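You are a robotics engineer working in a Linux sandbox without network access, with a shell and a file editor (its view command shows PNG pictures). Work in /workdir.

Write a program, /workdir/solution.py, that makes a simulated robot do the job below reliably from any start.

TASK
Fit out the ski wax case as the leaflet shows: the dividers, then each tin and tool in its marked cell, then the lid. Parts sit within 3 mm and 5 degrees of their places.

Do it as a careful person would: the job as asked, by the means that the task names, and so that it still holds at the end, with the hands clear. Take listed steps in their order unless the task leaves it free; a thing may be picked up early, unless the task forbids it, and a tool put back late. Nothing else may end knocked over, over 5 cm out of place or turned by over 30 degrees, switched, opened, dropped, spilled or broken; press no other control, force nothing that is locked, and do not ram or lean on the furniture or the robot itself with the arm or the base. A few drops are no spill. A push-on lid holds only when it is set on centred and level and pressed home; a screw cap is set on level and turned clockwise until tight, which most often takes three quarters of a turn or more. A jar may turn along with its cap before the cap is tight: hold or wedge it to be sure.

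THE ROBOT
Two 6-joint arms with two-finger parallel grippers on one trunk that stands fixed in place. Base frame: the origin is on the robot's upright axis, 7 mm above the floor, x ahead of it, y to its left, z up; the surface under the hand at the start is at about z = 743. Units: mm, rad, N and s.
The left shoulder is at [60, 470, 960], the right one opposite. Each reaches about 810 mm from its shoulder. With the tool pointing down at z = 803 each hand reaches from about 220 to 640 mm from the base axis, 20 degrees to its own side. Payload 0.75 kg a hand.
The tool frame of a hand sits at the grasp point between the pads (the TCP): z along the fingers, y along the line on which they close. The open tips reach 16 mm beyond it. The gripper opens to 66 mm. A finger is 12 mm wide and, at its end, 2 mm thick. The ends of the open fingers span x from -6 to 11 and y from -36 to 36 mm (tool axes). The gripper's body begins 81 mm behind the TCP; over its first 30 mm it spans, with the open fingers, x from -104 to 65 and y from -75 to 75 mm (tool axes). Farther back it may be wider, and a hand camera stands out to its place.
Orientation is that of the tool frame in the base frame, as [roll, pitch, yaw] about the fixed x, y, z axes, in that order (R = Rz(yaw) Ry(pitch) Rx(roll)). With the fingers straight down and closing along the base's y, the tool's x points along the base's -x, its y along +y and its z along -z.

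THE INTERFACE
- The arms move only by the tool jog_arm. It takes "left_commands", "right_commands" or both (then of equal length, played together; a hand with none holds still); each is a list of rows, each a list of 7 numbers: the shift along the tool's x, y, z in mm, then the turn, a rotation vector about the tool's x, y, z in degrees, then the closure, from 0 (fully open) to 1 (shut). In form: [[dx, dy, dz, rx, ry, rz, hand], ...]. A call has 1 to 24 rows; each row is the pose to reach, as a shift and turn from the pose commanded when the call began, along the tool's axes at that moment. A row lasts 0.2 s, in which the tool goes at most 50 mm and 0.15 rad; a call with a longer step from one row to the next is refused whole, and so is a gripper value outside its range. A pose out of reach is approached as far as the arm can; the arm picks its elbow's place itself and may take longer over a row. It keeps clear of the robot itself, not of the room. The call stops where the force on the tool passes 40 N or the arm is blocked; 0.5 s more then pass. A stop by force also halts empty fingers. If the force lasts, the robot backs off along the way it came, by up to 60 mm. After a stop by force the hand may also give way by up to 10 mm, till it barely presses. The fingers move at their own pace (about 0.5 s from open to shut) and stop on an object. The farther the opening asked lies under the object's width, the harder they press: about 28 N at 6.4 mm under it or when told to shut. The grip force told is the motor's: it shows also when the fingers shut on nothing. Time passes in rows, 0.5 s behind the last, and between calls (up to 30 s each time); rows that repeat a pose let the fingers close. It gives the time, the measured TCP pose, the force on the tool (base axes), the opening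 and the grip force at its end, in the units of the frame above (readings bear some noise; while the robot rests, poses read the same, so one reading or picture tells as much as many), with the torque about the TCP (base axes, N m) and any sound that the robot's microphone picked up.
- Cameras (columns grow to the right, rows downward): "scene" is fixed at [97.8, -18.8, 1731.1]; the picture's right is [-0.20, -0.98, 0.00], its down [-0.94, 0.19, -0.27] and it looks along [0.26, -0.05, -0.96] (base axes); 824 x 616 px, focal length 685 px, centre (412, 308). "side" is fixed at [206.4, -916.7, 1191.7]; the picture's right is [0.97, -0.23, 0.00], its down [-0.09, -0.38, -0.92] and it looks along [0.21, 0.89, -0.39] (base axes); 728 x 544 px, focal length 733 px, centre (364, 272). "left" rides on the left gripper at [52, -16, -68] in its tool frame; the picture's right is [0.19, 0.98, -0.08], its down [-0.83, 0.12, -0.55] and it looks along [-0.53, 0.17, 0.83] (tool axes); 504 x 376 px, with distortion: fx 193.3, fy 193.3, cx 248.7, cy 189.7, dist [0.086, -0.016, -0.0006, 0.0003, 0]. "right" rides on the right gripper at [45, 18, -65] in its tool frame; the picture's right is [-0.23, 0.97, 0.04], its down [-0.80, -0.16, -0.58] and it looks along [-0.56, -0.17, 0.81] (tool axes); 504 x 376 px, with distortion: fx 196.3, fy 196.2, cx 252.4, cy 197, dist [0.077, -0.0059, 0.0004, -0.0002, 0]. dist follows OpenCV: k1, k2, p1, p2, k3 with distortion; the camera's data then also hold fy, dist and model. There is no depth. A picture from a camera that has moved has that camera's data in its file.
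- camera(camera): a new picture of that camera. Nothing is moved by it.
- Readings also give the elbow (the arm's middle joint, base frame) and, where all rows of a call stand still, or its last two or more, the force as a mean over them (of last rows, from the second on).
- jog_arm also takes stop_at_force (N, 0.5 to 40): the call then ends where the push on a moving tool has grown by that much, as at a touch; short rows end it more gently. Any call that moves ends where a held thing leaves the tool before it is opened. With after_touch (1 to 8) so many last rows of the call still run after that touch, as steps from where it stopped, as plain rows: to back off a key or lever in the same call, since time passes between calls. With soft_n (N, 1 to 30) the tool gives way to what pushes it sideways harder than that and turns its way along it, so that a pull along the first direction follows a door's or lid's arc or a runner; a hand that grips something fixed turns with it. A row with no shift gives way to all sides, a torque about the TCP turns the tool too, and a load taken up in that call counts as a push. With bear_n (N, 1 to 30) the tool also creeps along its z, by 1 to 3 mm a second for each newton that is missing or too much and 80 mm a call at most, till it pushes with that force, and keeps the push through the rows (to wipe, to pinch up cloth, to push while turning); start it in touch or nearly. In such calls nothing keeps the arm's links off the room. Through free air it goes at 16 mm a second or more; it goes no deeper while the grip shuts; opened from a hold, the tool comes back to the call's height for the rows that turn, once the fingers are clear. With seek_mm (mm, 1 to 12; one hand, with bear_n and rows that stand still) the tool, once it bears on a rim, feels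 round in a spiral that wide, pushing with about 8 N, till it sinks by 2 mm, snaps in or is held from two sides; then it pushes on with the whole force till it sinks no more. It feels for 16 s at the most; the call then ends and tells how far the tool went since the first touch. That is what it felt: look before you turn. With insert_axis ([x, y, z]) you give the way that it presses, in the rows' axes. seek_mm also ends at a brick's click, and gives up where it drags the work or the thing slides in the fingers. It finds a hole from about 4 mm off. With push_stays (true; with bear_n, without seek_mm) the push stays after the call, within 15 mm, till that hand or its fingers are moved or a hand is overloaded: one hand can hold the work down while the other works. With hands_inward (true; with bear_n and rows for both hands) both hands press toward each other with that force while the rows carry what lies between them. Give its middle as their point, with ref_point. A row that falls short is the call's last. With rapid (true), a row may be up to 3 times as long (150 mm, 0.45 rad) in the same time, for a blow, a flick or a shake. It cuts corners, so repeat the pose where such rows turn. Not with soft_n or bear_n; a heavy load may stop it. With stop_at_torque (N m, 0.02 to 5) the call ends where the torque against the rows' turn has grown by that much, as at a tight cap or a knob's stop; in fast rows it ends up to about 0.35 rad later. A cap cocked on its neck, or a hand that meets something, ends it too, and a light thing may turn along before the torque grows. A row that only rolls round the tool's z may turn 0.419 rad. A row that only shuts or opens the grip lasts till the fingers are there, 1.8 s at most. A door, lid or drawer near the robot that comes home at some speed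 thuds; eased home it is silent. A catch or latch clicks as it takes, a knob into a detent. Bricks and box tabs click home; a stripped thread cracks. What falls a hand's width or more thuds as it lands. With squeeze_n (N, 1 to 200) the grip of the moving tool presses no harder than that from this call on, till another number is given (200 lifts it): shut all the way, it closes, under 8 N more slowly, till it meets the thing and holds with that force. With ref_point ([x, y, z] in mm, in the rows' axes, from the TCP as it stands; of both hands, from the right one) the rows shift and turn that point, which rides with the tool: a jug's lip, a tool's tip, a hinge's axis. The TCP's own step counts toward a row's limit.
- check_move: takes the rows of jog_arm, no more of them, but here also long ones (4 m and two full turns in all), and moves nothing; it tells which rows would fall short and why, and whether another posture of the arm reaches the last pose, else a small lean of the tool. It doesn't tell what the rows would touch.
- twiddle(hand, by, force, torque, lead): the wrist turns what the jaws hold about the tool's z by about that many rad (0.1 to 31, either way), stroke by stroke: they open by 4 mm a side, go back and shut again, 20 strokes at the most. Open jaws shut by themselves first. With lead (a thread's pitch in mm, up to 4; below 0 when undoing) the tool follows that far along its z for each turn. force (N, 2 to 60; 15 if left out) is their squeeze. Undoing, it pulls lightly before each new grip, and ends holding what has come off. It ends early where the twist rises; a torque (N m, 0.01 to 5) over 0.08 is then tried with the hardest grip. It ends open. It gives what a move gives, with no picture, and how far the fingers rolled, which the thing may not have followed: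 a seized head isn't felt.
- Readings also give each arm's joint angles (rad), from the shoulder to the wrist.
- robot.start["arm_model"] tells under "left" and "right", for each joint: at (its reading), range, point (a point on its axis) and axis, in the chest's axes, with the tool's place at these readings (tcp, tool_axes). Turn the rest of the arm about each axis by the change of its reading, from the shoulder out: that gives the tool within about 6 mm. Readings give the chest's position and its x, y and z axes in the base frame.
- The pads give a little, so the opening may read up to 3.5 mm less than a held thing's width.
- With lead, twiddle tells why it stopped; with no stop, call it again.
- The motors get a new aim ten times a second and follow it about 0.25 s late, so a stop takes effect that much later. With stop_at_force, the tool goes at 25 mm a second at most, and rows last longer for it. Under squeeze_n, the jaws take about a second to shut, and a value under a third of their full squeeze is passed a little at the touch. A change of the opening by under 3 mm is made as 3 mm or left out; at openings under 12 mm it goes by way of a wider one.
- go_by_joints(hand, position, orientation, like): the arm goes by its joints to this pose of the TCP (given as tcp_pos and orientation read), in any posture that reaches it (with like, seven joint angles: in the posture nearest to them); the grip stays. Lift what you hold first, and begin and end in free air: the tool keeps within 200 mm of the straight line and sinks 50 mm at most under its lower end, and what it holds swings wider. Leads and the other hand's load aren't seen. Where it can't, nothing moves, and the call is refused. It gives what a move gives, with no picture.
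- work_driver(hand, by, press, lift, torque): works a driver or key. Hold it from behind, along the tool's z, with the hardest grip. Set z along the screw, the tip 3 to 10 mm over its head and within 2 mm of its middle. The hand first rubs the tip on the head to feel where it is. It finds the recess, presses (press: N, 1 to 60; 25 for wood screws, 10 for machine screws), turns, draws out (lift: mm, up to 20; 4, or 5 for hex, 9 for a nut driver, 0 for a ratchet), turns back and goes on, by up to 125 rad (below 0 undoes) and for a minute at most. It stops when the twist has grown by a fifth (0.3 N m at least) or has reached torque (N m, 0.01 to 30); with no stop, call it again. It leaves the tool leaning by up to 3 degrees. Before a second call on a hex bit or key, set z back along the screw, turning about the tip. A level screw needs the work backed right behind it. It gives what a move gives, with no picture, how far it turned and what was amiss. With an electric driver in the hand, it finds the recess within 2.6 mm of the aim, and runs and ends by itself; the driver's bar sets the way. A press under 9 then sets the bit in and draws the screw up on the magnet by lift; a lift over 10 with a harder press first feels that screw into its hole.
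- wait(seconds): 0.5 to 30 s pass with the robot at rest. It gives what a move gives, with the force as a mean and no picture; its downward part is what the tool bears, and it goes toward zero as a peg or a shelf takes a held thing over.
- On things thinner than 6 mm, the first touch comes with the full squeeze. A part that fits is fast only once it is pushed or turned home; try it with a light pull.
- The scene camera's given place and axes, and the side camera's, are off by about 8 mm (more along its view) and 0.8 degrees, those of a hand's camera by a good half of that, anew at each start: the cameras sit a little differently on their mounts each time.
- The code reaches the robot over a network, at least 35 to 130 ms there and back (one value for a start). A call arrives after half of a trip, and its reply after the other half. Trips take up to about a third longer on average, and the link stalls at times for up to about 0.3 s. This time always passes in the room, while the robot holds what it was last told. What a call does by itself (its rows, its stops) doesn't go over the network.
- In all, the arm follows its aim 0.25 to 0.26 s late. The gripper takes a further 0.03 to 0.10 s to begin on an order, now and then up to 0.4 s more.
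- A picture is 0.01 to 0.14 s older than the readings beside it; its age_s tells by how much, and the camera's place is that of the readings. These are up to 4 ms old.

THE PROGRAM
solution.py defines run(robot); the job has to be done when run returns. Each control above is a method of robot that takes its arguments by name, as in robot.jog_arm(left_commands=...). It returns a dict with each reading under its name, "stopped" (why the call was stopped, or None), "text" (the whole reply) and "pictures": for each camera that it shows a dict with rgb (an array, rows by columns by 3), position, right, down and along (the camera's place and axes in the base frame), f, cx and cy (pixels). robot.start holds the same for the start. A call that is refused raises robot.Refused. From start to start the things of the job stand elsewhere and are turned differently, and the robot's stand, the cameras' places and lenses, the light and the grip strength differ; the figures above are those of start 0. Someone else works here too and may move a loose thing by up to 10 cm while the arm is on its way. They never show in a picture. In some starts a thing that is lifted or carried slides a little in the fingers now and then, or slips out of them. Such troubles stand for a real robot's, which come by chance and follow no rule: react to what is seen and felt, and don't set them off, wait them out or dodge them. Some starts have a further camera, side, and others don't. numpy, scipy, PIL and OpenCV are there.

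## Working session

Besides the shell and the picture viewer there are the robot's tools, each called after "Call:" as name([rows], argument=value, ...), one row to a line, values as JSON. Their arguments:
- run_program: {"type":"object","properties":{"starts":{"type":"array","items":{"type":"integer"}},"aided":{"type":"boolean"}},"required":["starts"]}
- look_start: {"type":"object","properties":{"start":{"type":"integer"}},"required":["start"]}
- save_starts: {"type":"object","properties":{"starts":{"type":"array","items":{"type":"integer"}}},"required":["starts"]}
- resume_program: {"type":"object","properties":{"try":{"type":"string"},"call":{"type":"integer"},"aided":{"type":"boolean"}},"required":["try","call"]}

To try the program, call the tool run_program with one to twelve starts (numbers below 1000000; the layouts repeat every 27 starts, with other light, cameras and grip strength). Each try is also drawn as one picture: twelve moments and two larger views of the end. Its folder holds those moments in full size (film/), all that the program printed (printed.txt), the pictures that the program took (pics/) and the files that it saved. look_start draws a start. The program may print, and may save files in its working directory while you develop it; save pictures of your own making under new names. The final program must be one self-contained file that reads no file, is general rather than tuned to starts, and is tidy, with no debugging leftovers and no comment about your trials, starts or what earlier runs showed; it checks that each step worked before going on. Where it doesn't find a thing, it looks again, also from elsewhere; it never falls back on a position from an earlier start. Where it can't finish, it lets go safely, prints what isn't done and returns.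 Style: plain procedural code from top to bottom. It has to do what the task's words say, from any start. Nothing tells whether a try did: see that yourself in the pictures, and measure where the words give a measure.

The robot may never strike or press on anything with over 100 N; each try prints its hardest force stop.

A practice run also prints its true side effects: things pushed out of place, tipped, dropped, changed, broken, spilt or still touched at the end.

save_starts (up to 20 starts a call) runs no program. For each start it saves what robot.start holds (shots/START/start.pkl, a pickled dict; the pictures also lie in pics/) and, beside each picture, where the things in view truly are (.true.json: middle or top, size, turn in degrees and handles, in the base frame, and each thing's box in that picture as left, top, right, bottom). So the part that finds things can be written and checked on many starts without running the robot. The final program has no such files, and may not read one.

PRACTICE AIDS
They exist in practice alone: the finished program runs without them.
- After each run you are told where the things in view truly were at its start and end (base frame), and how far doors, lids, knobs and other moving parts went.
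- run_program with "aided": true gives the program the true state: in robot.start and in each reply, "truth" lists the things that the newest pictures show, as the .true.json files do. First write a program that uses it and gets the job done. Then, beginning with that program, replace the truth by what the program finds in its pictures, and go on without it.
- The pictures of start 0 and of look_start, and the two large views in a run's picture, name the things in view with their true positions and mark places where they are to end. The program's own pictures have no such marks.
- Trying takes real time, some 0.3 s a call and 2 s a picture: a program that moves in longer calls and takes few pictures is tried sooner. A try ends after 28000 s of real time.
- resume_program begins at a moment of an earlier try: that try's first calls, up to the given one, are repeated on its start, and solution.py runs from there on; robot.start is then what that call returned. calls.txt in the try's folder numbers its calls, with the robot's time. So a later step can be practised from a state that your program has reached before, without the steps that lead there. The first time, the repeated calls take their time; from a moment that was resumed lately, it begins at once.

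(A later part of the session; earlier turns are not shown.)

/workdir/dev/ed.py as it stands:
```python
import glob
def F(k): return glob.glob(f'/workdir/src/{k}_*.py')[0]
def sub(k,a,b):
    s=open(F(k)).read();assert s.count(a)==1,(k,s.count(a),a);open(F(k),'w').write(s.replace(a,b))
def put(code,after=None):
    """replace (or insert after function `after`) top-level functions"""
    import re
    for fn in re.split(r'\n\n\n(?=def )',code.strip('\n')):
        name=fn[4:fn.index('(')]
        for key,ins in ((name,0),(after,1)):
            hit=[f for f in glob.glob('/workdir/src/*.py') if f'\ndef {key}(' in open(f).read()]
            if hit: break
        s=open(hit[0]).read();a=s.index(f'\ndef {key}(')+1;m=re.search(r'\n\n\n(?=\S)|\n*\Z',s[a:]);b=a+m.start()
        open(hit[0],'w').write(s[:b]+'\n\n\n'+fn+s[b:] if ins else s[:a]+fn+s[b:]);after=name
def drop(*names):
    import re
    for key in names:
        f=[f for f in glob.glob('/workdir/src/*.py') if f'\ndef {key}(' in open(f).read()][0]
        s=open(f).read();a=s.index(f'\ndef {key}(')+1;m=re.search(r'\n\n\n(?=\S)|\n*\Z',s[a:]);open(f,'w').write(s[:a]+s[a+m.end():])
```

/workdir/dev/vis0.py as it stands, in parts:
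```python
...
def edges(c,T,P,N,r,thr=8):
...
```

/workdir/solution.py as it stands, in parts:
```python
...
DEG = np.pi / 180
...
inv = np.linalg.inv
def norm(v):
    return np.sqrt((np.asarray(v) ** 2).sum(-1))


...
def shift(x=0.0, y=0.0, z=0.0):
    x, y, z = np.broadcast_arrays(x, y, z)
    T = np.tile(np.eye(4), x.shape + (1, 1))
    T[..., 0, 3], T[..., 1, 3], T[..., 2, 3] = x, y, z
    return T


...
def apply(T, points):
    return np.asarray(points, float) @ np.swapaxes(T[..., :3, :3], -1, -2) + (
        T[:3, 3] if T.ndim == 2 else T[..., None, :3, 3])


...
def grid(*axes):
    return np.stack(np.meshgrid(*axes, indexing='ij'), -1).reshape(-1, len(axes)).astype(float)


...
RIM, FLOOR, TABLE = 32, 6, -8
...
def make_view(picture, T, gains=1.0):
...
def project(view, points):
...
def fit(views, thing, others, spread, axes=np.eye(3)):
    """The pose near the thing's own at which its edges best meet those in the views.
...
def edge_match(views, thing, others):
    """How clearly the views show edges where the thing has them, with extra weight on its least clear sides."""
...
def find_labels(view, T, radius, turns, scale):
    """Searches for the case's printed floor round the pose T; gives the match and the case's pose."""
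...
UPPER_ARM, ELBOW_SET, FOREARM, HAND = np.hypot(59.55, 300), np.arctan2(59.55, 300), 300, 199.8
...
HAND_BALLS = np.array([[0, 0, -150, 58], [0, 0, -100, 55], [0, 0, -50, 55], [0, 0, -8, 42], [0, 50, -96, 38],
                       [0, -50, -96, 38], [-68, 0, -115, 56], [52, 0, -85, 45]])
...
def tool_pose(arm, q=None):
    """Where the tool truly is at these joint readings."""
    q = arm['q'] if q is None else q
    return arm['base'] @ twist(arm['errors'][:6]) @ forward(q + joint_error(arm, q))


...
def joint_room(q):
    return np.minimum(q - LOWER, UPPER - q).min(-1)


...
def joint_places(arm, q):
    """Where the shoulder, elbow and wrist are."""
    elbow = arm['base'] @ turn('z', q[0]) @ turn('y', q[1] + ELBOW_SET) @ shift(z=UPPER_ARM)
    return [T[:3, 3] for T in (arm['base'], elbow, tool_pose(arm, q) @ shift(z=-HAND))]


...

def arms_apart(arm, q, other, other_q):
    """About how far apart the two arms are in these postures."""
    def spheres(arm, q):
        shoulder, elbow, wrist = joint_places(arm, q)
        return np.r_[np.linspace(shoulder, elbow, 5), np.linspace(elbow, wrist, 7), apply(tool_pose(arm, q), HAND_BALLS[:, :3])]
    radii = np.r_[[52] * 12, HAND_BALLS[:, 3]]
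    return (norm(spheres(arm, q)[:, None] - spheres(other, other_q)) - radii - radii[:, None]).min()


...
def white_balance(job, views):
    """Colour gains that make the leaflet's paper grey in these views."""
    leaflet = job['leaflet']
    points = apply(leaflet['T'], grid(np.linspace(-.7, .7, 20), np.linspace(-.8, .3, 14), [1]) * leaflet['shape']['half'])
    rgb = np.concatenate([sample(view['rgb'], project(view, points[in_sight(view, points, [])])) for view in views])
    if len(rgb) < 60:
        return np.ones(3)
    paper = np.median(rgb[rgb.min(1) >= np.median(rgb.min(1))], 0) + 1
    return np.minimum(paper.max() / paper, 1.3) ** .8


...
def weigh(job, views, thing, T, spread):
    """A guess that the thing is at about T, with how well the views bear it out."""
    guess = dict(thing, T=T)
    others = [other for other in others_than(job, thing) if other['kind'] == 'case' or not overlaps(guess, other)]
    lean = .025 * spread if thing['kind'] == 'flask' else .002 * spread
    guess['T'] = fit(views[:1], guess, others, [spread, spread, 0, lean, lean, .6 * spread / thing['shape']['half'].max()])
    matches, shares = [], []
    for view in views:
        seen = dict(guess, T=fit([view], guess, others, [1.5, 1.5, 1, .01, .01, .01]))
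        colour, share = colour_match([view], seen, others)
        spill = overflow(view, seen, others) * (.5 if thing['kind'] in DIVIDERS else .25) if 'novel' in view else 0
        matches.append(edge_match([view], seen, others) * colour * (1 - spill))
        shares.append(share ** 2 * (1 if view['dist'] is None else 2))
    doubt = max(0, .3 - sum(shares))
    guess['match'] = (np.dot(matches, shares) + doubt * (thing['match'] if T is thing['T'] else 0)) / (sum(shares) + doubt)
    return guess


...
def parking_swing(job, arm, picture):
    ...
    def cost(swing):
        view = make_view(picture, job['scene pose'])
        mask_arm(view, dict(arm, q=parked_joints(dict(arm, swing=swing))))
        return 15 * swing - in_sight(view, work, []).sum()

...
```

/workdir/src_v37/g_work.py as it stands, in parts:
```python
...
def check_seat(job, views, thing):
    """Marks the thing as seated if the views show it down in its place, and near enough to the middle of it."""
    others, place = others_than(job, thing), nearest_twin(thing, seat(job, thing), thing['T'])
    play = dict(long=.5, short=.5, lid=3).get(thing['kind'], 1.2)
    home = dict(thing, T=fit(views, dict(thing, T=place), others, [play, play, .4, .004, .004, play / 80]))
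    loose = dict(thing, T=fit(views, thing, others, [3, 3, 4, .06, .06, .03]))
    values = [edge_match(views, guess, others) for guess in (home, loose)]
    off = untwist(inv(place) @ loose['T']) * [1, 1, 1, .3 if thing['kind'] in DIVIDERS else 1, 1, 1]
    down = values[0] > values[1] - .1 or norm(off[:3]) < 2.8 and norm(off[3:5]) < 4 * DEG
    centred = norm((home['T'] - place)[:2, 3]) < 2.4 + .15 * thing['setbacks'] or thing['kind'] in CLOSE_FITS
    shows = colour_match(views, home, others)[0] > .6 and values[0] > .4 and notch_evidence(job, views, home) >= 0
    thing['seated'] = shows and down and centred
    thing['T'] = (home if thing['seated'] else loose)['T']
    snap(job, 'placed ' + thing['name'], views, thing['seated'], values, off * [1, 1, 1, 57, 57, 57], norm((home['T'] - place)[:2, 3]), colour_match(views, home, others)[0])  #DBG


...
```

```bash
cd /workdir; sed -i "s/< 2.4 + .15 \* thing\['setbacks'\]/< 2.1 + .15 * thing['setbacks']/" src/g_work.py; cat build.py; python build.py final; awk 'length>120 {print FILENAME": "FNR": "length": "$0}' src/*.py | grep -v '#DBG'; python -m pyflakes solution.py 2>&1 | head
```

```text
import glob,sys
s=''.join(open(f).read() for f in sorted(glob.glob('/workdir/src/[a-y]_*.py')))
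if 'final' in sys.argv: s=''.join(l for l in s.splitlines(True) if '#DBG' not in l)
else: s+=open('/workdir/dev/hooks.py').read()
open('/workdir/solution.py','w').write(s);compile(s,'s','exec');print(s.count('\n'),'lines')
import symtable,builtins,re
body=s.split('# ---- development hooks')[0]
top=symtable.symtable(body,'s','exec');G={x.get_name() for x in top.get_symbols() if x.is_assigned() or x.is_imported()}
def walk(t):
    for x in t.get_symbols():
        n=x.get_name()
        if x.is_global() and n not in G and not hasattr(builtins,n) and (n not in('note','snap') or 'final' in sys.argv): print('UNDEFINED',t.get_name(),n)
        if x.is_local() and n in G and re.search(r'\ndef %s\('%n,body): print('SHADOW',t.get_name(),n)
    for c in t.get_children(): walk(c)
for c in top.get_children(): walk(c)
for n in G:
    if len(re.findall(r'\b%s\b'%n,''.join(l for l in body.splitlines(True) if '#DBG' not in l)))<2 and n!='run': print('UNUSED',n)
1821 lines
src/b_vision.py: 117: 122:     normals *= np.sign(((project(view, apply(T, edges[:, :3] + .1 * outward)) - pixels) * normals).sum(1) + 1e-9)[:, None]
src/c_arms.py: 31: 121:     bend = np.arccos(np.clip((x * x + y * y + z * z - UPPER_ARM ** 2 - FOREARM ** 2) / (2 * UPPER_ARM * FOREARM), -1, 1))
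src/c_arms.py: 226: 128:         return np.r_[np.linspace(shoulder, elbow, 5), np.linspace(elbow, wrist, 7), apply(tool_pose(arm, q), HAND_BALLS[:, :3])]
src/d_survey.py: 50: 123:     T = max(guesses, key=lambda T: edge_match([green], dict(felt, T=T), []) - norm((inv(seen) @ T)[:2, 3] - [0, 34]) / 200)
src/d_survey.py: 66: 122:     points = apply(leaflet['T'], grid(np.linspace(-.7, .7, 20), np.linspace(-.8, .3, 14), [1]) * leaflet['shape']['half'])
src/d_survey.py: 110: 123:     guess['T'] = fit(views[:1], guess, others, [spread, spread, 0, lean, lean, .6 * spread / thing['shape']['half'].max()])
src/d_survey.py: 119: 123:     guess['match'] = (np.dot(matches, shares) + doubt * (thing['match'] if T is thing['T'] else 0)) / (sum(shares) + doubt)
src/e_plan.py: 156: 125:         strain = sum(abs(q[0]) @ [0, 0, 0, .3, 0, .05] + (2 + 2 * T[0, :, 2, 2]) ** 2 for q, T in zip((mine, theirs), tools))
src/f_ready.py: 7: 124:     q = q[(joint_room(q) > .12) & (abs(q[:, [3, 5]]) < [1.1, 2.6]).all(1) & (poses[:, 2, 3] > 135) & (poses[:, 2, 2] < -.72)
src/f_ready.py: 16: 121:     """Finds the case, and by it the true poses of both arms and all cameras, and the kit's size. False if that fails."""
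src/f_ready.py: 21: 126:     value, case['T'] = find_labels(view, shift(420, 0, RIM / 2 * job['scale']), 330, np.arange(0, 360, 5) * DEG, job['scale'])
src/g_work.py: 19: 121:     """All poses in which a block may lie on the ground where it is, so tilted, with its edges running as they do now."""
src/g_work.py: 88: 121:     """Brings the open fingers round the thing, looking at it on the way. False if it isn't there or can't be reached."""
src/g_work.py: 226: 124:     """Comes down to a height over the goal, by the joints and each time the same way, until the held thing arrives true."""
python3.13: No module named pyflakes
```

```bash
cd /workdir; cat src/b_vision.py
```

```text
# ---------------------------------------------------------------- seeing

def camera_pose(picture):
    u, _, v = np.linalg.svd(np.array([picture['right'], picture['down'], picture['along']], float).T)
    T = shift(*picture['position'])
    T[:3, :3] = u @ v
    return T


def make_view(picture, T, gains=1.0):
    rgb = np.minimum(np.asarray(picture['rgb']) * gains, 255).astype(np.float32)
    free = np.zeros(rgb.shape[:2], np.uint8)
    free[4:-4, 4:-4] = 1
    return dict(T=T, rgb=rgb, free=free, dist=picture.get('dist'),
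                focal=np.array([picture['f'], picture.get('fy', picture['f'])]),
                centre=np.array([picture['cx'], picture['cy']]) - .4)


def project(view, points):
    v = (points - view['T'][:3, 3]) @ view['T'][:3, :3]
    ab = v[..., :2] / np.maximum(v[..., 2:], 1e-2)
    if view['dist'] is not None:
        k1, k2, p1, p2 = view['dist'][:4]
        ab = np.clip(ab, -20, 20)
        r2 = np.minimum((ab ** 2).sum(-1, keepdims=True), 3)
        ab = ab * (1 + k1 * r2 + k2 * r2 ** 2 + 2 * ab @ [[p2], [p1]]) + r2 * [p2, p1]
    return ab * view['focal'] + view['centre']


def sample(image, pixels, mode=cv2.INTER_LINEAR):
    if pixels.size == 0:
        return np.zeros(pixels.shape[:-1] + image.shape[2:], image.dtype)
    where = np.clip(pixels, -1e4, 1e4).astype(np.float32).reshape(len(pixels), -1, 2)
    return cv2.remap(image, where, None, mode).reshape(pixels.shape[:-1] + image.shape[2:])


def is_free(view, pixels):
    return sample(view['free'], pixels, cv2.INTER_NEAREST) > 0


def mask_out(view, corners, hem=9):
    """Marks the part of the picture that a convex body hides."""
    corners = corners[ConvexHull(project(dict(view, dist=None), corners)).vertices]
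    outline = np.linspace(corners, np.roll(corners, -1, 0), 10, axis=1).reshape(-1, 3)
    outline = [np.clip(project(view, outline), -5000, 5000).round().astype(np.int32)]
    cv2.fillPoly(view['free'], outline, 0)
    cv2.polylines(view['free'], outline, True, 0, hem)


def in_sight(view, points, things):
    """Which points lie in the free part of the picture with none of the things before them."""
    seen, eye = is_free(view, project(view, points)), view['T'][:3, 3]
    rays = unit(eye - points)
    for thing in things:
        shape, back = thing['shape'], inv(thing['T'])
        near = np.flatnonzero(seen & (norm(np.cross(rays, thing['T'][:3, 3] - eye)) < norm(shape['half'])))
        start = apply(back, points[near]) @ shape['normals'].T - shape['offsets']
        rate = apply(back, eye) @ shape['normals'].T - shape['offsets'] - start + 1e-9
        enter = np.maximum.reduceat(np.where(rate < 0, -start / rate, 0), shape['first'], 1)
        leave = np.minimum.reduceat(np.where(rate > 0, -start / rate, 1), shape['first'], 1)
        seen[near] = (enter >= leave).all(1)
    return seen


def likeness(rgb, colour, lit=1):
    """How well each pixel agrees with a named colour, from 0 to 1, allowing for glare if lit and for shade if not."""
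    hue, spread, s0, s1, v0, v1 = COLOURS[colour]
    h, s, v = cv2.cvtColor(rgb.reshape(1, -1, 3).astype(np.float32) / 255, cv2.COLOR_RGB2HSV)[0].T
    s0 = s0 * (1 - (.4 + .5 * lit) * np.interp(v, (.65, .9), (0, 1)))
    s1 = s1 + .015 / (v + .01) + .25 * (1 - lit) * (spread < 999)
    v0, v1 = v0 * (.25 + .75 * lit), v1 + .25 * lit * (colour == 'black')
    hue_noise = 7 + np.interp(v, (.88, .96), (.4, 2.5)) / (s * v + .01)
    miss = (np.maximum(abs((h - hue + 180) % 360 - 180) - spread, 0) / hue_noise) ** 2
    miss += ((s - np.clip(s, s0, s1)) / .08) ** 2 + ((v - np.clip(v, v0, v1)) / .15) ** 2
    washed_out = np.interp(rgb[..., :2].min(-1), (185, 205), (0, .7)) * (colour == 'yellow')
    return np.maximum(np.exp(-miss).reshape(rgb.shape[:-1]), washed_out * lit)


def mark_backdrop(view, board, things):
    """Adds to the view how much each pixel differs from the felt, border or table that would lie bare there."""
    rows, columns = view['free'].shape
    rays = (grid(range(rows), range(columns))[:, ::-1] - view['centre']) / view['focal']
    if view['dist'] is not None:
        rays = cv2.undistortPoints(rays[None], np.eye(3), np.array(view['dist'], float)).reshape(-1, 2)
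    T = shift(z=-board['shape']['half'][2]) @ inv(board['T']) @ view['T']
    rays = np.c_[rays, np.ones(len(rays))] @ T[:3, :3].T
    ground = (T[:2, 3] + rays[:, :2] * T[2, 3] / np.maximum(-rays[:, 2:], .01)).reshape(rows, columns, 2)
    beyond = (abs(ground) - board['shape']['half'][:2]).max(2)
    bare = dict(view, free=view['free'].copy())
    for thing in things:
        mask_out(bare, apply(thing['T'], thing['shape']['corners']))
    r, g, b = np.moveaxis(np.log(cv2.GaussianBlur(view['rgb'], (0, 0), .7) + 12), 2, 0)
    tone = np.stack([r - g, g - b, np.maximum(r, g)], 2)
    view['novel'] = np.ones((rows, columns), np.float32)
    for start, end in ((-999, -9.5), (-6, -2), (6, 40)):
        known = tone[(beyond > start) & (beyond < end) & (bare['free'] > 0)]
        if len(known):
            off = tone - np.median(known, 0)
            off[..., 2] *= np.where(off[..., 2] < 0, .3, 1)
            off /= np.clip(5 * np.median(abs(known - np.median(known, 0)), 0), [.1, .13, .3], [.16, .25, .7])
            here = (beyond > start - 5) & (beyond < end + (5 if end < 0 else 1e9))
            view['novel'][here] = np.minimum(view['novel'], 1 - np.exp(-norm(off) ** 4))[here]


def visible_edges(view, thing, others):
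    """Edge samples of a thing that the view shows: points, pixels, and normals in the picture."""
    T, edges = thing['T'], thing['shape']['edges']
    to_eye = apply(inv(T), view['T'][:3, 3]) - edges[:, :3]
    one, other = (to_eye * edges[:, 6:9]).sum(1) > 0, (to_eye * edges[:, 9:12]).sum(1) > 0
    edges = edges[np.where(edges[:, 12] > 0, one ^ other, one | other)]
    outward = edges[:, 6:9] + edges[:, 9:12]
    seen = in_sight(view, apply(T, edges[:, :3] + (thing['shape']['rounding'] + .3) * outward), [thing] + others)
    edges, outward = edges[seen], outward[seen]
    points = apply(T, edges[:, :3])
    pixels = project(view, points)
    normals = unit(project(view, apply(T, edges[:, :3] + .1 * edges[:, 3:6])) - pixels)[:, ::-1] * [1, -1]
    normals *= np.sign(((project(view, apply(T, edges[:, :3] + .1 * outward)) - pixels) * normals).sum(1) + 1e-9)[:, None]
    return points, pixels, normals, edges


def edge_profiles(view, thing, others, reach):
    """Edge strength along each sample's normal (in half pixels), and how the sample moves with the thing."""
    points, pixels, normals, edges = visible_edges(view, thing, others)
    across = pixels[:, None] + normals[:, None] * np.arange(-reach, reach + .1, .5)[:, None]
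    spacing = np.minimum(.2 * edges[:, 13] * view['focal'][0] / norm(points - view['T'][:3, 3]), 1.7)
    along = (normals[:, ::-1] * [1, -1] * spacing[:, None])[:, None]
    profiles = np.array([sample(view['rgb'], across + k * along) for k in (-1, 0, 1)])
    slopes = 2 * gaussian_filter1d(profiles, 1.3, axis=2, order=1)
    slope = np.maximum(norm(slopes.mean(0)) - gaussian_filter1d(norm(slopes - slopes.mean(0)).mean(0), 2, axis=1), .01)
    slope *= is_free(view, across) * (128 / (gaussian_filter1d(profiles[1].max(2), 8, axis=1) + 20)) ** .5
    by_shift = np.stack([((project(view, points + .1 * e) - pixels) * normals).sum(1) * 10 for e in (X, Y, Z)], 1)
    return slope, np.c_[by_shift, np.cross(points - thing['T'][:3, 3], by_shift)], edges


def all_profiles(views, thing, others, reach):
    return [np.concatenate(part) for part in zip(*[edge_profiles(view, thing, others, reach) for view in views])]


def saturate(slope):
    return slope / (slope + 12)


def fit(views, thing, others, spread, axes=np.eye(3)):
    """The pose near the thing's own at which its edges best meet those in the views.

    spread tells how far it may be off: three shifts and three turns, along the given axes."""
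    basis = np.kron(np.eye(2), axes) * spread
    start = thing['T']
    slope, moves, _ = all_profiles(views, thing, others, 24)
    if len(slope) < 8:
        return start
    rng = np.random.default_rng(0)
    some = rng.permutation(len(slope))[:300]
    strength, moves = saturate(slope[some]), 2 * moves[some] @ basis
    width = np.percentile(norm(moves), 80)
    rarity = (np.maximum(unit(moves) @ unit(moves).T, 0) ** 2).sum(1).clip(4) ** -.5
    strength *= (rarity / rarity.mean())[:, None]
    tries, radius = rng.normal(size=(1200, 6)) * np.linspace(0, 1.4, 1200)[:, None] ** .5, 1
    while True:
        table = gaussian_filter1d(strength, max(.8, width * radius / 6), axis=1)
        index = np.clip(48.5 + tries @ moves.T, 0, 96).astype(int)
        score = table[np.arange(len(some)), index].mean(1) - .004 * (tries ** 2).sum(1)
        best = tries[np.argsort(-score)[:12]]
        radius *= .5
        if radius * width < .6:
            break
        tries = np.r_[best, np.repeat(best, 40, 0) + rng.normal(size=(480, 6)) * radius * .7]
    x = best[0]
    for reach in (3, 2.5, 2):
        slope, moves, _ = all_profiles(views, dict(thing, T=nudged(start, basis @ x)), others, reach)
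        rows, steps = np.arange(len(slope)), np.arange(-reach, reach + .1, .5)
        peaks = (slope[:, 1:-1] >= slope[:, :-2]) & (slope[:, 1:-1] > slope[:, 2:]) & (slope.min(1) > 0)[:, None]
        k = (peaks * saturate(slope[:, 1:-1]) * np.exp(-(steps[1:-1] / reach) ** 2)).argmax(1) + 1
        a, b, c = slope[rows, k - 1], slope[rows, k], slope[rows, k + 1]
        offset = steps[k] + np.clip(.25 * (a - c) / (a - 2 * b + c - 1e-9), -.5, .5)
        J, step = moves @ basis, np.zeros(6)
        for soft in (1, .6, .4, .4):
            weight = peaks[rows, k - 1] * saturate(b) ** 2 / (1 + ((offset - J @ step) / soft) ** 2) * 4
            step = np.linalg.solve(J.T * weight @ J + np.eye(6), J.T @ (weight * offset) - x)
        x = x + step
    return nudged(start, basis @ x)


def colour_match(views, thing, others):
    """The share of the thing's visible faces that has its colours, and the share of its near side in sight."""
    T, shape, total, seen, agreeing = thing['T'], thing['shape'], 1e-6, 1e-9, 0
    points, normals = apply(T, shape['faces'][:, :3]), shape['faces'][:, 3:] @ T[:3, :3].T
    for view in views:
        facing = (unit(view['T'][:3, 3] - points) * normals).sum(1)
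        front, facing = (facing > .1) & (shape['colours'] != 'any'), np.minimum(facing, .35)
        total += facing[front].sum()
        front[front] = in_sight(view, (points + .3 * normals)[front], [thing] + others)
        seen += facing[front].sum()
        for colour in set(shape['colours'][front]):
            these = front & (shape['colours'] == colour)
            pixels = project(view, points[these])
            like = likeness(sample(view['rgb'], pixels), colour or thing['colour'], normals[these, 2].clip(0, 1))
            agreeing += facing[these] @ (like * (.3 + .7 * sample(view['novel'], pixels) if 'novel' in view else 1))
    return agreeing / seen, seen / total


def edge_match(views, thing, others):
    """How clearly the views show edges where the thing has them, with extra weight on its least clear sides."""
    slope, moves, _ = all_profiles(views, thing, others, 3)
    if len(slope) < 8:
        return 0
    peak = slope[:, 4:9].max(1)
    clear = np.minimum(1.4 * saturate(peak), 1) * (peak >= np.maximum(slope[:, 3], slope[:, 9]))
    sides = np.maximum(unit(moves[:, :3]) @ np.c_[thing['T'][:3, :3], -thing['T'][:3, :3]], 0) ** 4
    return .6 * clear.mean() + .4 * np.sort((clear @ sides + clear.mean()) / (sides.sum(0) + 1))[:2].mean()


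def overflow(view, thing, others):
    """How much of the thing's colour goes on beyond its outline, on its worst side."""
    T, shape, worst = thing['T'], thing['shape'], 0
    for side in np.r_[np.eye(3), -np.eye(3)]:
        points = apply(T, shape['faces'][shape['faces'][:, 3:] @ side > .8, :3] + 7 * side)
        rays = unit(points - view['T'][:3, 3])
        seen = in_sight(view, points + rays * 200, [thing] + others)
        if abs(T[2, :3] @ side) < .5 and seen.sum() > 1:
            pixels = project(view, points[seen])
            like = likeness(sample(view['rgb'], pixels), thing['colour'], .5) * sample(view['novel'], pixels)
            worst = max(worst, like.mean())
    return worst


def rectify(view, T, half, step):
    """The picture laid out on the xy plane of T: colours, free mask, and each cell's place."""
    xs, ys = (np.arange(-h, h + .1, step) for h in half)
    points = apply(T, grid(xs, ys, [0])).reshape(len(xs), len(ys), 3)
    pixels = project(view, points)
    return sample(view['rgb'], pixels), is_free(view, pixels), points


def find_labels(view, T, radius, turns, scale):
    """Searches for the case's printed floor round the pose T; gives the match and the case's pose."""
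    paints = dict(blue=(70, 110, 200), green=(90, 180, 110), white=(200, 200, 200), yellow=(200, 190, 40),
                  red=(230, 90, 90), purple=(170, 100, 210), cream=(190, 180, 150))
    wood, best = (110, 75, 50), (-1, T)
    pattern = np.full((170, 130, 3), wood, np.float32)
    for outline, _, _, colour in case_labels():
        (x0, y0), (x1, y1) = (outline[[0, 2]] + [85, 65]).astype(int)
        pattern[x0:x1, y0:y1] = paints[colour]
    pattern = cv2.resize(pattern, None, fx=.5, fy=.5, interpolation=cv2.INTER_AREA)
    view = dict(view, rgb=cv2.GaussianBlur(view['rgb'], (0, 0), 1))
    for angle in turns:
        plane = T @ turn('z', angle) @ shift(z=(FLOOR - RIM / 2) * scale)
        rgb, free, points = rectify(view, plane, (85 + radius, 65 + radius), 2 * scale)
        rgb[~free] = wood
        _, value, _, (j, i) = cv2.minMaxLoc(cv2.matchTemplate(rgb, pattern, cv2.TM_CCOEFF_NORMED))
        if value > best[0]:
            best = value, shift(*points[i + 42, j + 32] - plane[:3, 3]) @ T @ turn('z', angle)
    return best


def outline_candidates(view, thing, rest, frame, half):
    """Poses, turned from the rest pose about the upright, where the thing's outline and colour seem to show."""
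    kind, upright = thing['kind'], abs(rest[2, 2]) > .9
    step, count = (3.5, 3) if kind == 'lid' else (2, 10)
    size = abs(rest[:3, :3]) @ thing['shape']['half']
    height = size[2] * (1 if kind == 'tin' and not upright else 1.5 if kind in ('flask', 'lid') and upright else 2)
    rgb, free, points = rectify(view, frame @ shift(z=height), half, step)
    dx, dy = (cv2.Sobel(rgb, -1, i, 1 - i) / 8 for i in (0, 1))
    power = (dx ** 2 + dy ** 2).sum(2) + 1e-6
    strength = 1.5 * saturate(power ** .5) ** 2 * free
    middles = project(view, points + (kind == 'tin') * (size[2] - height) * Z)
    colour = likeness(sample(view['rgb'], middles), thing['colour'], .7) * (.2 + .8 * sample(view['novel'], middles))
    maps = [strength, strength * (dx ** 2 - dy ** 2).sum(2) / power, strength * (2 * dx * dy).sum(2) / power,
            colour * free]
    reach = np.arange(-(norm(size[:2]) + 9) // step, (norm(size[:2]) + 9) // step + 2) * step
    cells = grid(reach, reach, [0]).reshape(len(reach), len(reach), 3)
    is_round = kind == 'tin' and upright
    angles = np.zeros(1) if is_round else np.arange(0, np.pi, max(3.5 / size[:2].max(), 3 * DEG))
    scores = []
    for angle in angles:
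        if is_round:
            outside, normal, share = norm(cells) - size[0], np.arctan2(cells[..., 1], cells[..., 0]), 1
        else:
            beyond = abs(apply(turn('z', -angle), cells))[..., :2] - size[:2]
            outside, normal, share = beyond.max(2), angle + beyond.argmax(2) * np.pi / 2, size[beyond.argmax(2)] ** .6
        rim, inner, outer = np.exp(-(outside / step) ** 2) * share, outside < -.5, (abs(outside - 6) < 3) * share
        rim = rim / rim.sum()
        kernels = [.3 * rim, .7 * rim * np.cos(2 * normal), .7 * rim * np.sin(2 * normal),
                   inner / inner.sum() - .5 * outer / outer.sum()]
        scores.append(sum(cv2.filter2D(m.astype(np.float32), -1, k.astype(np.float32), borderType=cv2.BORDER_CONSTANT)
                          for m, k in zip(maps, kernels)))
    best, which = np.max(scores, 0), np.argmax(scores, 0)
    peaks = np.argwhere(best == maximum_filter(best, 13))
    poses = []
    for i, j in peaks[np.argsort(-best[tuple(peaks.T)])]:
        T = shift(*points[i, j, :2], size[2]) @ turn('z', heading(frame) + angles[which[i, j]]) @ rest
        if all(depth_outside(thing['shape'], apply(inv(P), T[:3, 3])) > 3 for P in poses):
            poses.append(T)
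        if len(poses) == count:
            break
    return poses
```

```bash
cd /workdir/dev; cat > e85.py <<'E'
from ed import *
sub('b',"""    normals *= np.sign(((project(view, apply(T, edges[:, :3] + .1 * outward)) - pixels) * normals).sum(1) + 1e-9)[:, None]
""","""    away = project(view, apply(T, edges[:, :3] + .1 * outward)) - pixels
    normals *= np.sign((away * normals).sum(1) + 1e-9)[:, None]
""")
sub('c',"""    bend = np.arccos(np.clip((x * x + y * y + z * z - UPPER_ARM ** 2 - FOREARM ** 2) / (2 * UPPER_ARM * FOREARM), -1, 1))
""","""    cosine = (x * x + y * y + z * z - UPPER_ARM ** 2 - FOREARM ** 2) / (2 * UPPER_ARM * FOREARM)
    bend = np.arccos(np.clip(cosine, -1, 1))
""")
sub('c','''def arms_apart(arm, q, other, other_q):
    """About how far apart the two arms are in these postures."""
    def spheres(arm, q):
        shoulder, elbow, wrist = joint_places(arm, q)
        return np.r_[np.linspace(shoulder, elbow, 5), np.linspace(elbow, wrist, 7), apply(tool_pose(arm, q), HAND_BALLS[:, :3])]
    radii = np.r_[[52] * 12, HAND_BALLS[:, 3]]
    return (norm(spheres(arm, q)[:, None] - spheres(other, other_q)) - radii - radii[:, None]).min()
''','''def arm_balls(arm, q):
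    """The middles of balls that cover the arm and its hand."""
    shoulder, elbow, wrist = joint_places(arm, q)
    hand = apply(tool_pose(arm, q), HAND_BALLS[:, :3])
    return np.r_[np.linspace(shoulder, elbow, 5), np.linspace(elbow, wrist, 7), hand]


def arms_apart(arm, q, other, other_q):
    """About how far apart the two arms are in these postures."""
    radii = np.r_[[52] * 12, HAND_BALLS[:, 3]]
    return (norm(arm_balls(arm, q)[:, None] - arm_balls(other, other_q)) - radii - radii[:, None]).min()
''')
sub('d',"""    T = max(guesses, key=lambda T: edge_match([green], dict(felt, T=T), []) - norm((inv(seen) @ T)[:2, 3] - [0, 34]) / 200)
""","""    offsets = norm((inv(seen) @ np.array(guesses))[:, :2, 3] - [0, 34])
    T = guesses[np.argmax([edge_match([green], dict(felt, T=T), []) for T in guesses] - offsets / 200)]
""")
sub('d',"""    leaflet = job['leaflet']
    points = apply(leaflet['T'], grid(np.linspace(-.7, .7, 20), np.linspace(-.8, .3, 14), [1]) * leaflet['shape']['half'])
""","""    leaflet, spots = job['leaflet'], grid(np.linspace(-.7, .7, 20), np.linspace(-.8, .3, 14), [1])
    points = apply(leaflet['T'], spots * leaflet['shape']['half'])
""")
sub('d',"""    guess['T'] = fit(views[:1], guess, others, [spread, spread, 0, lean, lean, .6 * spread / thing['shape']['half'].max()])
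""","""    spin = .6 * spread / thing['shape']['half'].max()
    guess['T'] = fit(views[:1], guess, others, [spread, spread, 0, lean, lean, spin])
""")
sub('d',"""    doubt = max(0, .3 - sum(shares))
    guess['match'] = (np.dot(matches, shares) + doubt * (thing['match'] if T is thing['T'] else 0)) / (sum(shares) + doubt)
""","""    doubt, earlier = max(0, .3 - sum(shares)), thing['match'] if T is thing['T'] else 0
    guess['match'] = (np.dot(matches, shares) + doubt * earlier) / (sum(shares) + doubt)
""")
sub('e',"""        strain = sum(abs(q[0]) @ [0, 0, 0, .3, 0, .05] + (2 + 2 * T[0, :, 2, 2]) ** 2 for q, T in zip((mine, theirs), tools))
""","""        strain = sum(abs(q[0]) @ [0, 0, 0, .3, 0, .05] + (2 + 2 * T[0, :, 2, 2]) ** 2
                     for q, T in zip((mine, theirs), tools))
""")
sub('f',"""    q = q[(joint_room(q) > .12) & (abs(q[:, [3, 5]]) < [1.1, 2.6]).all(1) & (poses[:, 2, 3] > 135) & (poses[:, 2, 2] < -.72)
          & (apply""","""    q = q[(joint_room(q) > .12) & (abs(q[:, [3, 5]]) < [1.1, 2.6]).all(1) & (poses[:, 2, 3] > 135)
          & (poses[:, 2, 2] < -.72) & (apply""")
sub('f',"Finds the case, and by it the true poses of both arms and all cameras, and the kit's size. False if that fails.","Finds the case, and by it the true poses of the arms and cameras, and the kit's size. False if that fails.")
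sub('f',"""    view = make_view(picture, job['scene pose'])
    value, case['T'] = find_labels(view, shift(420, 0, RIM / 2 * job['scale']), 330, np.arange(0, 360, 5) * DEG, job['scale'])
""","""    view, in_front = make_view(picture, job['scene pose']), shift(420, 0, RIM / 2 * job['scale'])
    value, case['T'] = find_labels(view, in_front, 330, np.arange(0, 360, 5) * DEG, job['scale'])
""")
sub('g',"All poses in which a block may lie on the ground where it is, so tilted, with its edges running as they do now.","The poses in which a thing may lie on the ground where it is, so tilted, with its edges running as now.")
sub('g',"Brings the open fingers round the thing, looking at it on the way. False if it isn't there or can't be reached.","Brings the open fingers round the thing, looking at it on the way. False if it is gone or out of reach.")
sub('g',"Comes down to a height over the goal, by the joints and each time the same way, until the held thing arrives true.","Comes down to a height over the goal, each time by the same way, until the held thing arrives true.")
E
python e85.py; cd ..; python build.py final; awk 'length>120' solution.py; python build.py; cd dev; timeout 500 python mock.py 74 skip=13 2>&1 | tail -5; cat ev1.py
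```

```text
1830 lines
1893 lines
The case is fitted out and closed.
[('lid', np.float64(5.7), np.float64(1.0))]
import os;os.environ['OMP_NUM_THREADS']=os.environ['OPENBLAS_NUM_THREADS']='1'
from scan import *
cv2.setNumThreads(1)
def check(job,tr,v):
    P=trueposes(job,tr);bad=[]
    for n in P:
      for T,_ in P[n]:
        L=[p for p in job['parts'] if p['name']==n]
        if not L: continue
        e=min(999 if p['T'] is None else norm(T[:2,3]-p['T'][:2,3]) for p in L);t=dict(L[0],T=T);c,sh=colour_match([v],t,[])
        if e>8 and sh>.9: t['T']=fit([v],t,[],[3,3,0,0,0,.01]);bad.append('%s e%d m%d true e%d c%d o%d'%(n,e,100*L[0]['match'],100*edge_match([v],t,[]),100*colour_match([v],t,[])[0],100*overflow(v,t,[])))
    return bad
def one(s):
    job,d,z0=truejob(s);take_readings(job,d)
    for p in job['parts']: p['T']=None
    v=make_view(d['pictures']['scene'],shift(z=-z0)@pickle.load(open('cams.pkl','rb'))[s])
    for a in job['arms']: mask_arm(v,a)
    if colour_match([v],job['case'],[])[1]<.3: return
    register_scene(job,v)
    v['rgb']=np.minimum(v['rgb']*white_balance(job,[v]),255).astype('f');survey(job,[v]);b=check(job,truth(s),v)
    if b: print(s,'%.2f'%edge_match([v],job['board'],[]),b,flush=True)
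    if b:
        w=dict(v,rgb=draw(v,others_than(job,None),2,None,(255,0,255)).astype('f'),focal=v['focal']*2,centre=v['centre']*2+.5)
        return cv2.putText(rectify(w,job['board']['T']@shift(0,20)@turn('z',-np.pi/2),(220,420),1.1)[0].astype('u1'),str(s),(5,20),0,.7,(0,255,255),2)
if __name__=='__main__':
    from multiprocessing import Pool
    ims=[i for i in Pool(2).map(one,[int(a) for a in sys.argv[1:]] or [s for s in allstarts() if s in pickle.load(open('cams.pkl','rb'))],1) if i is not None];print(len(ims));sheet(ims[:6],'a',2)
```

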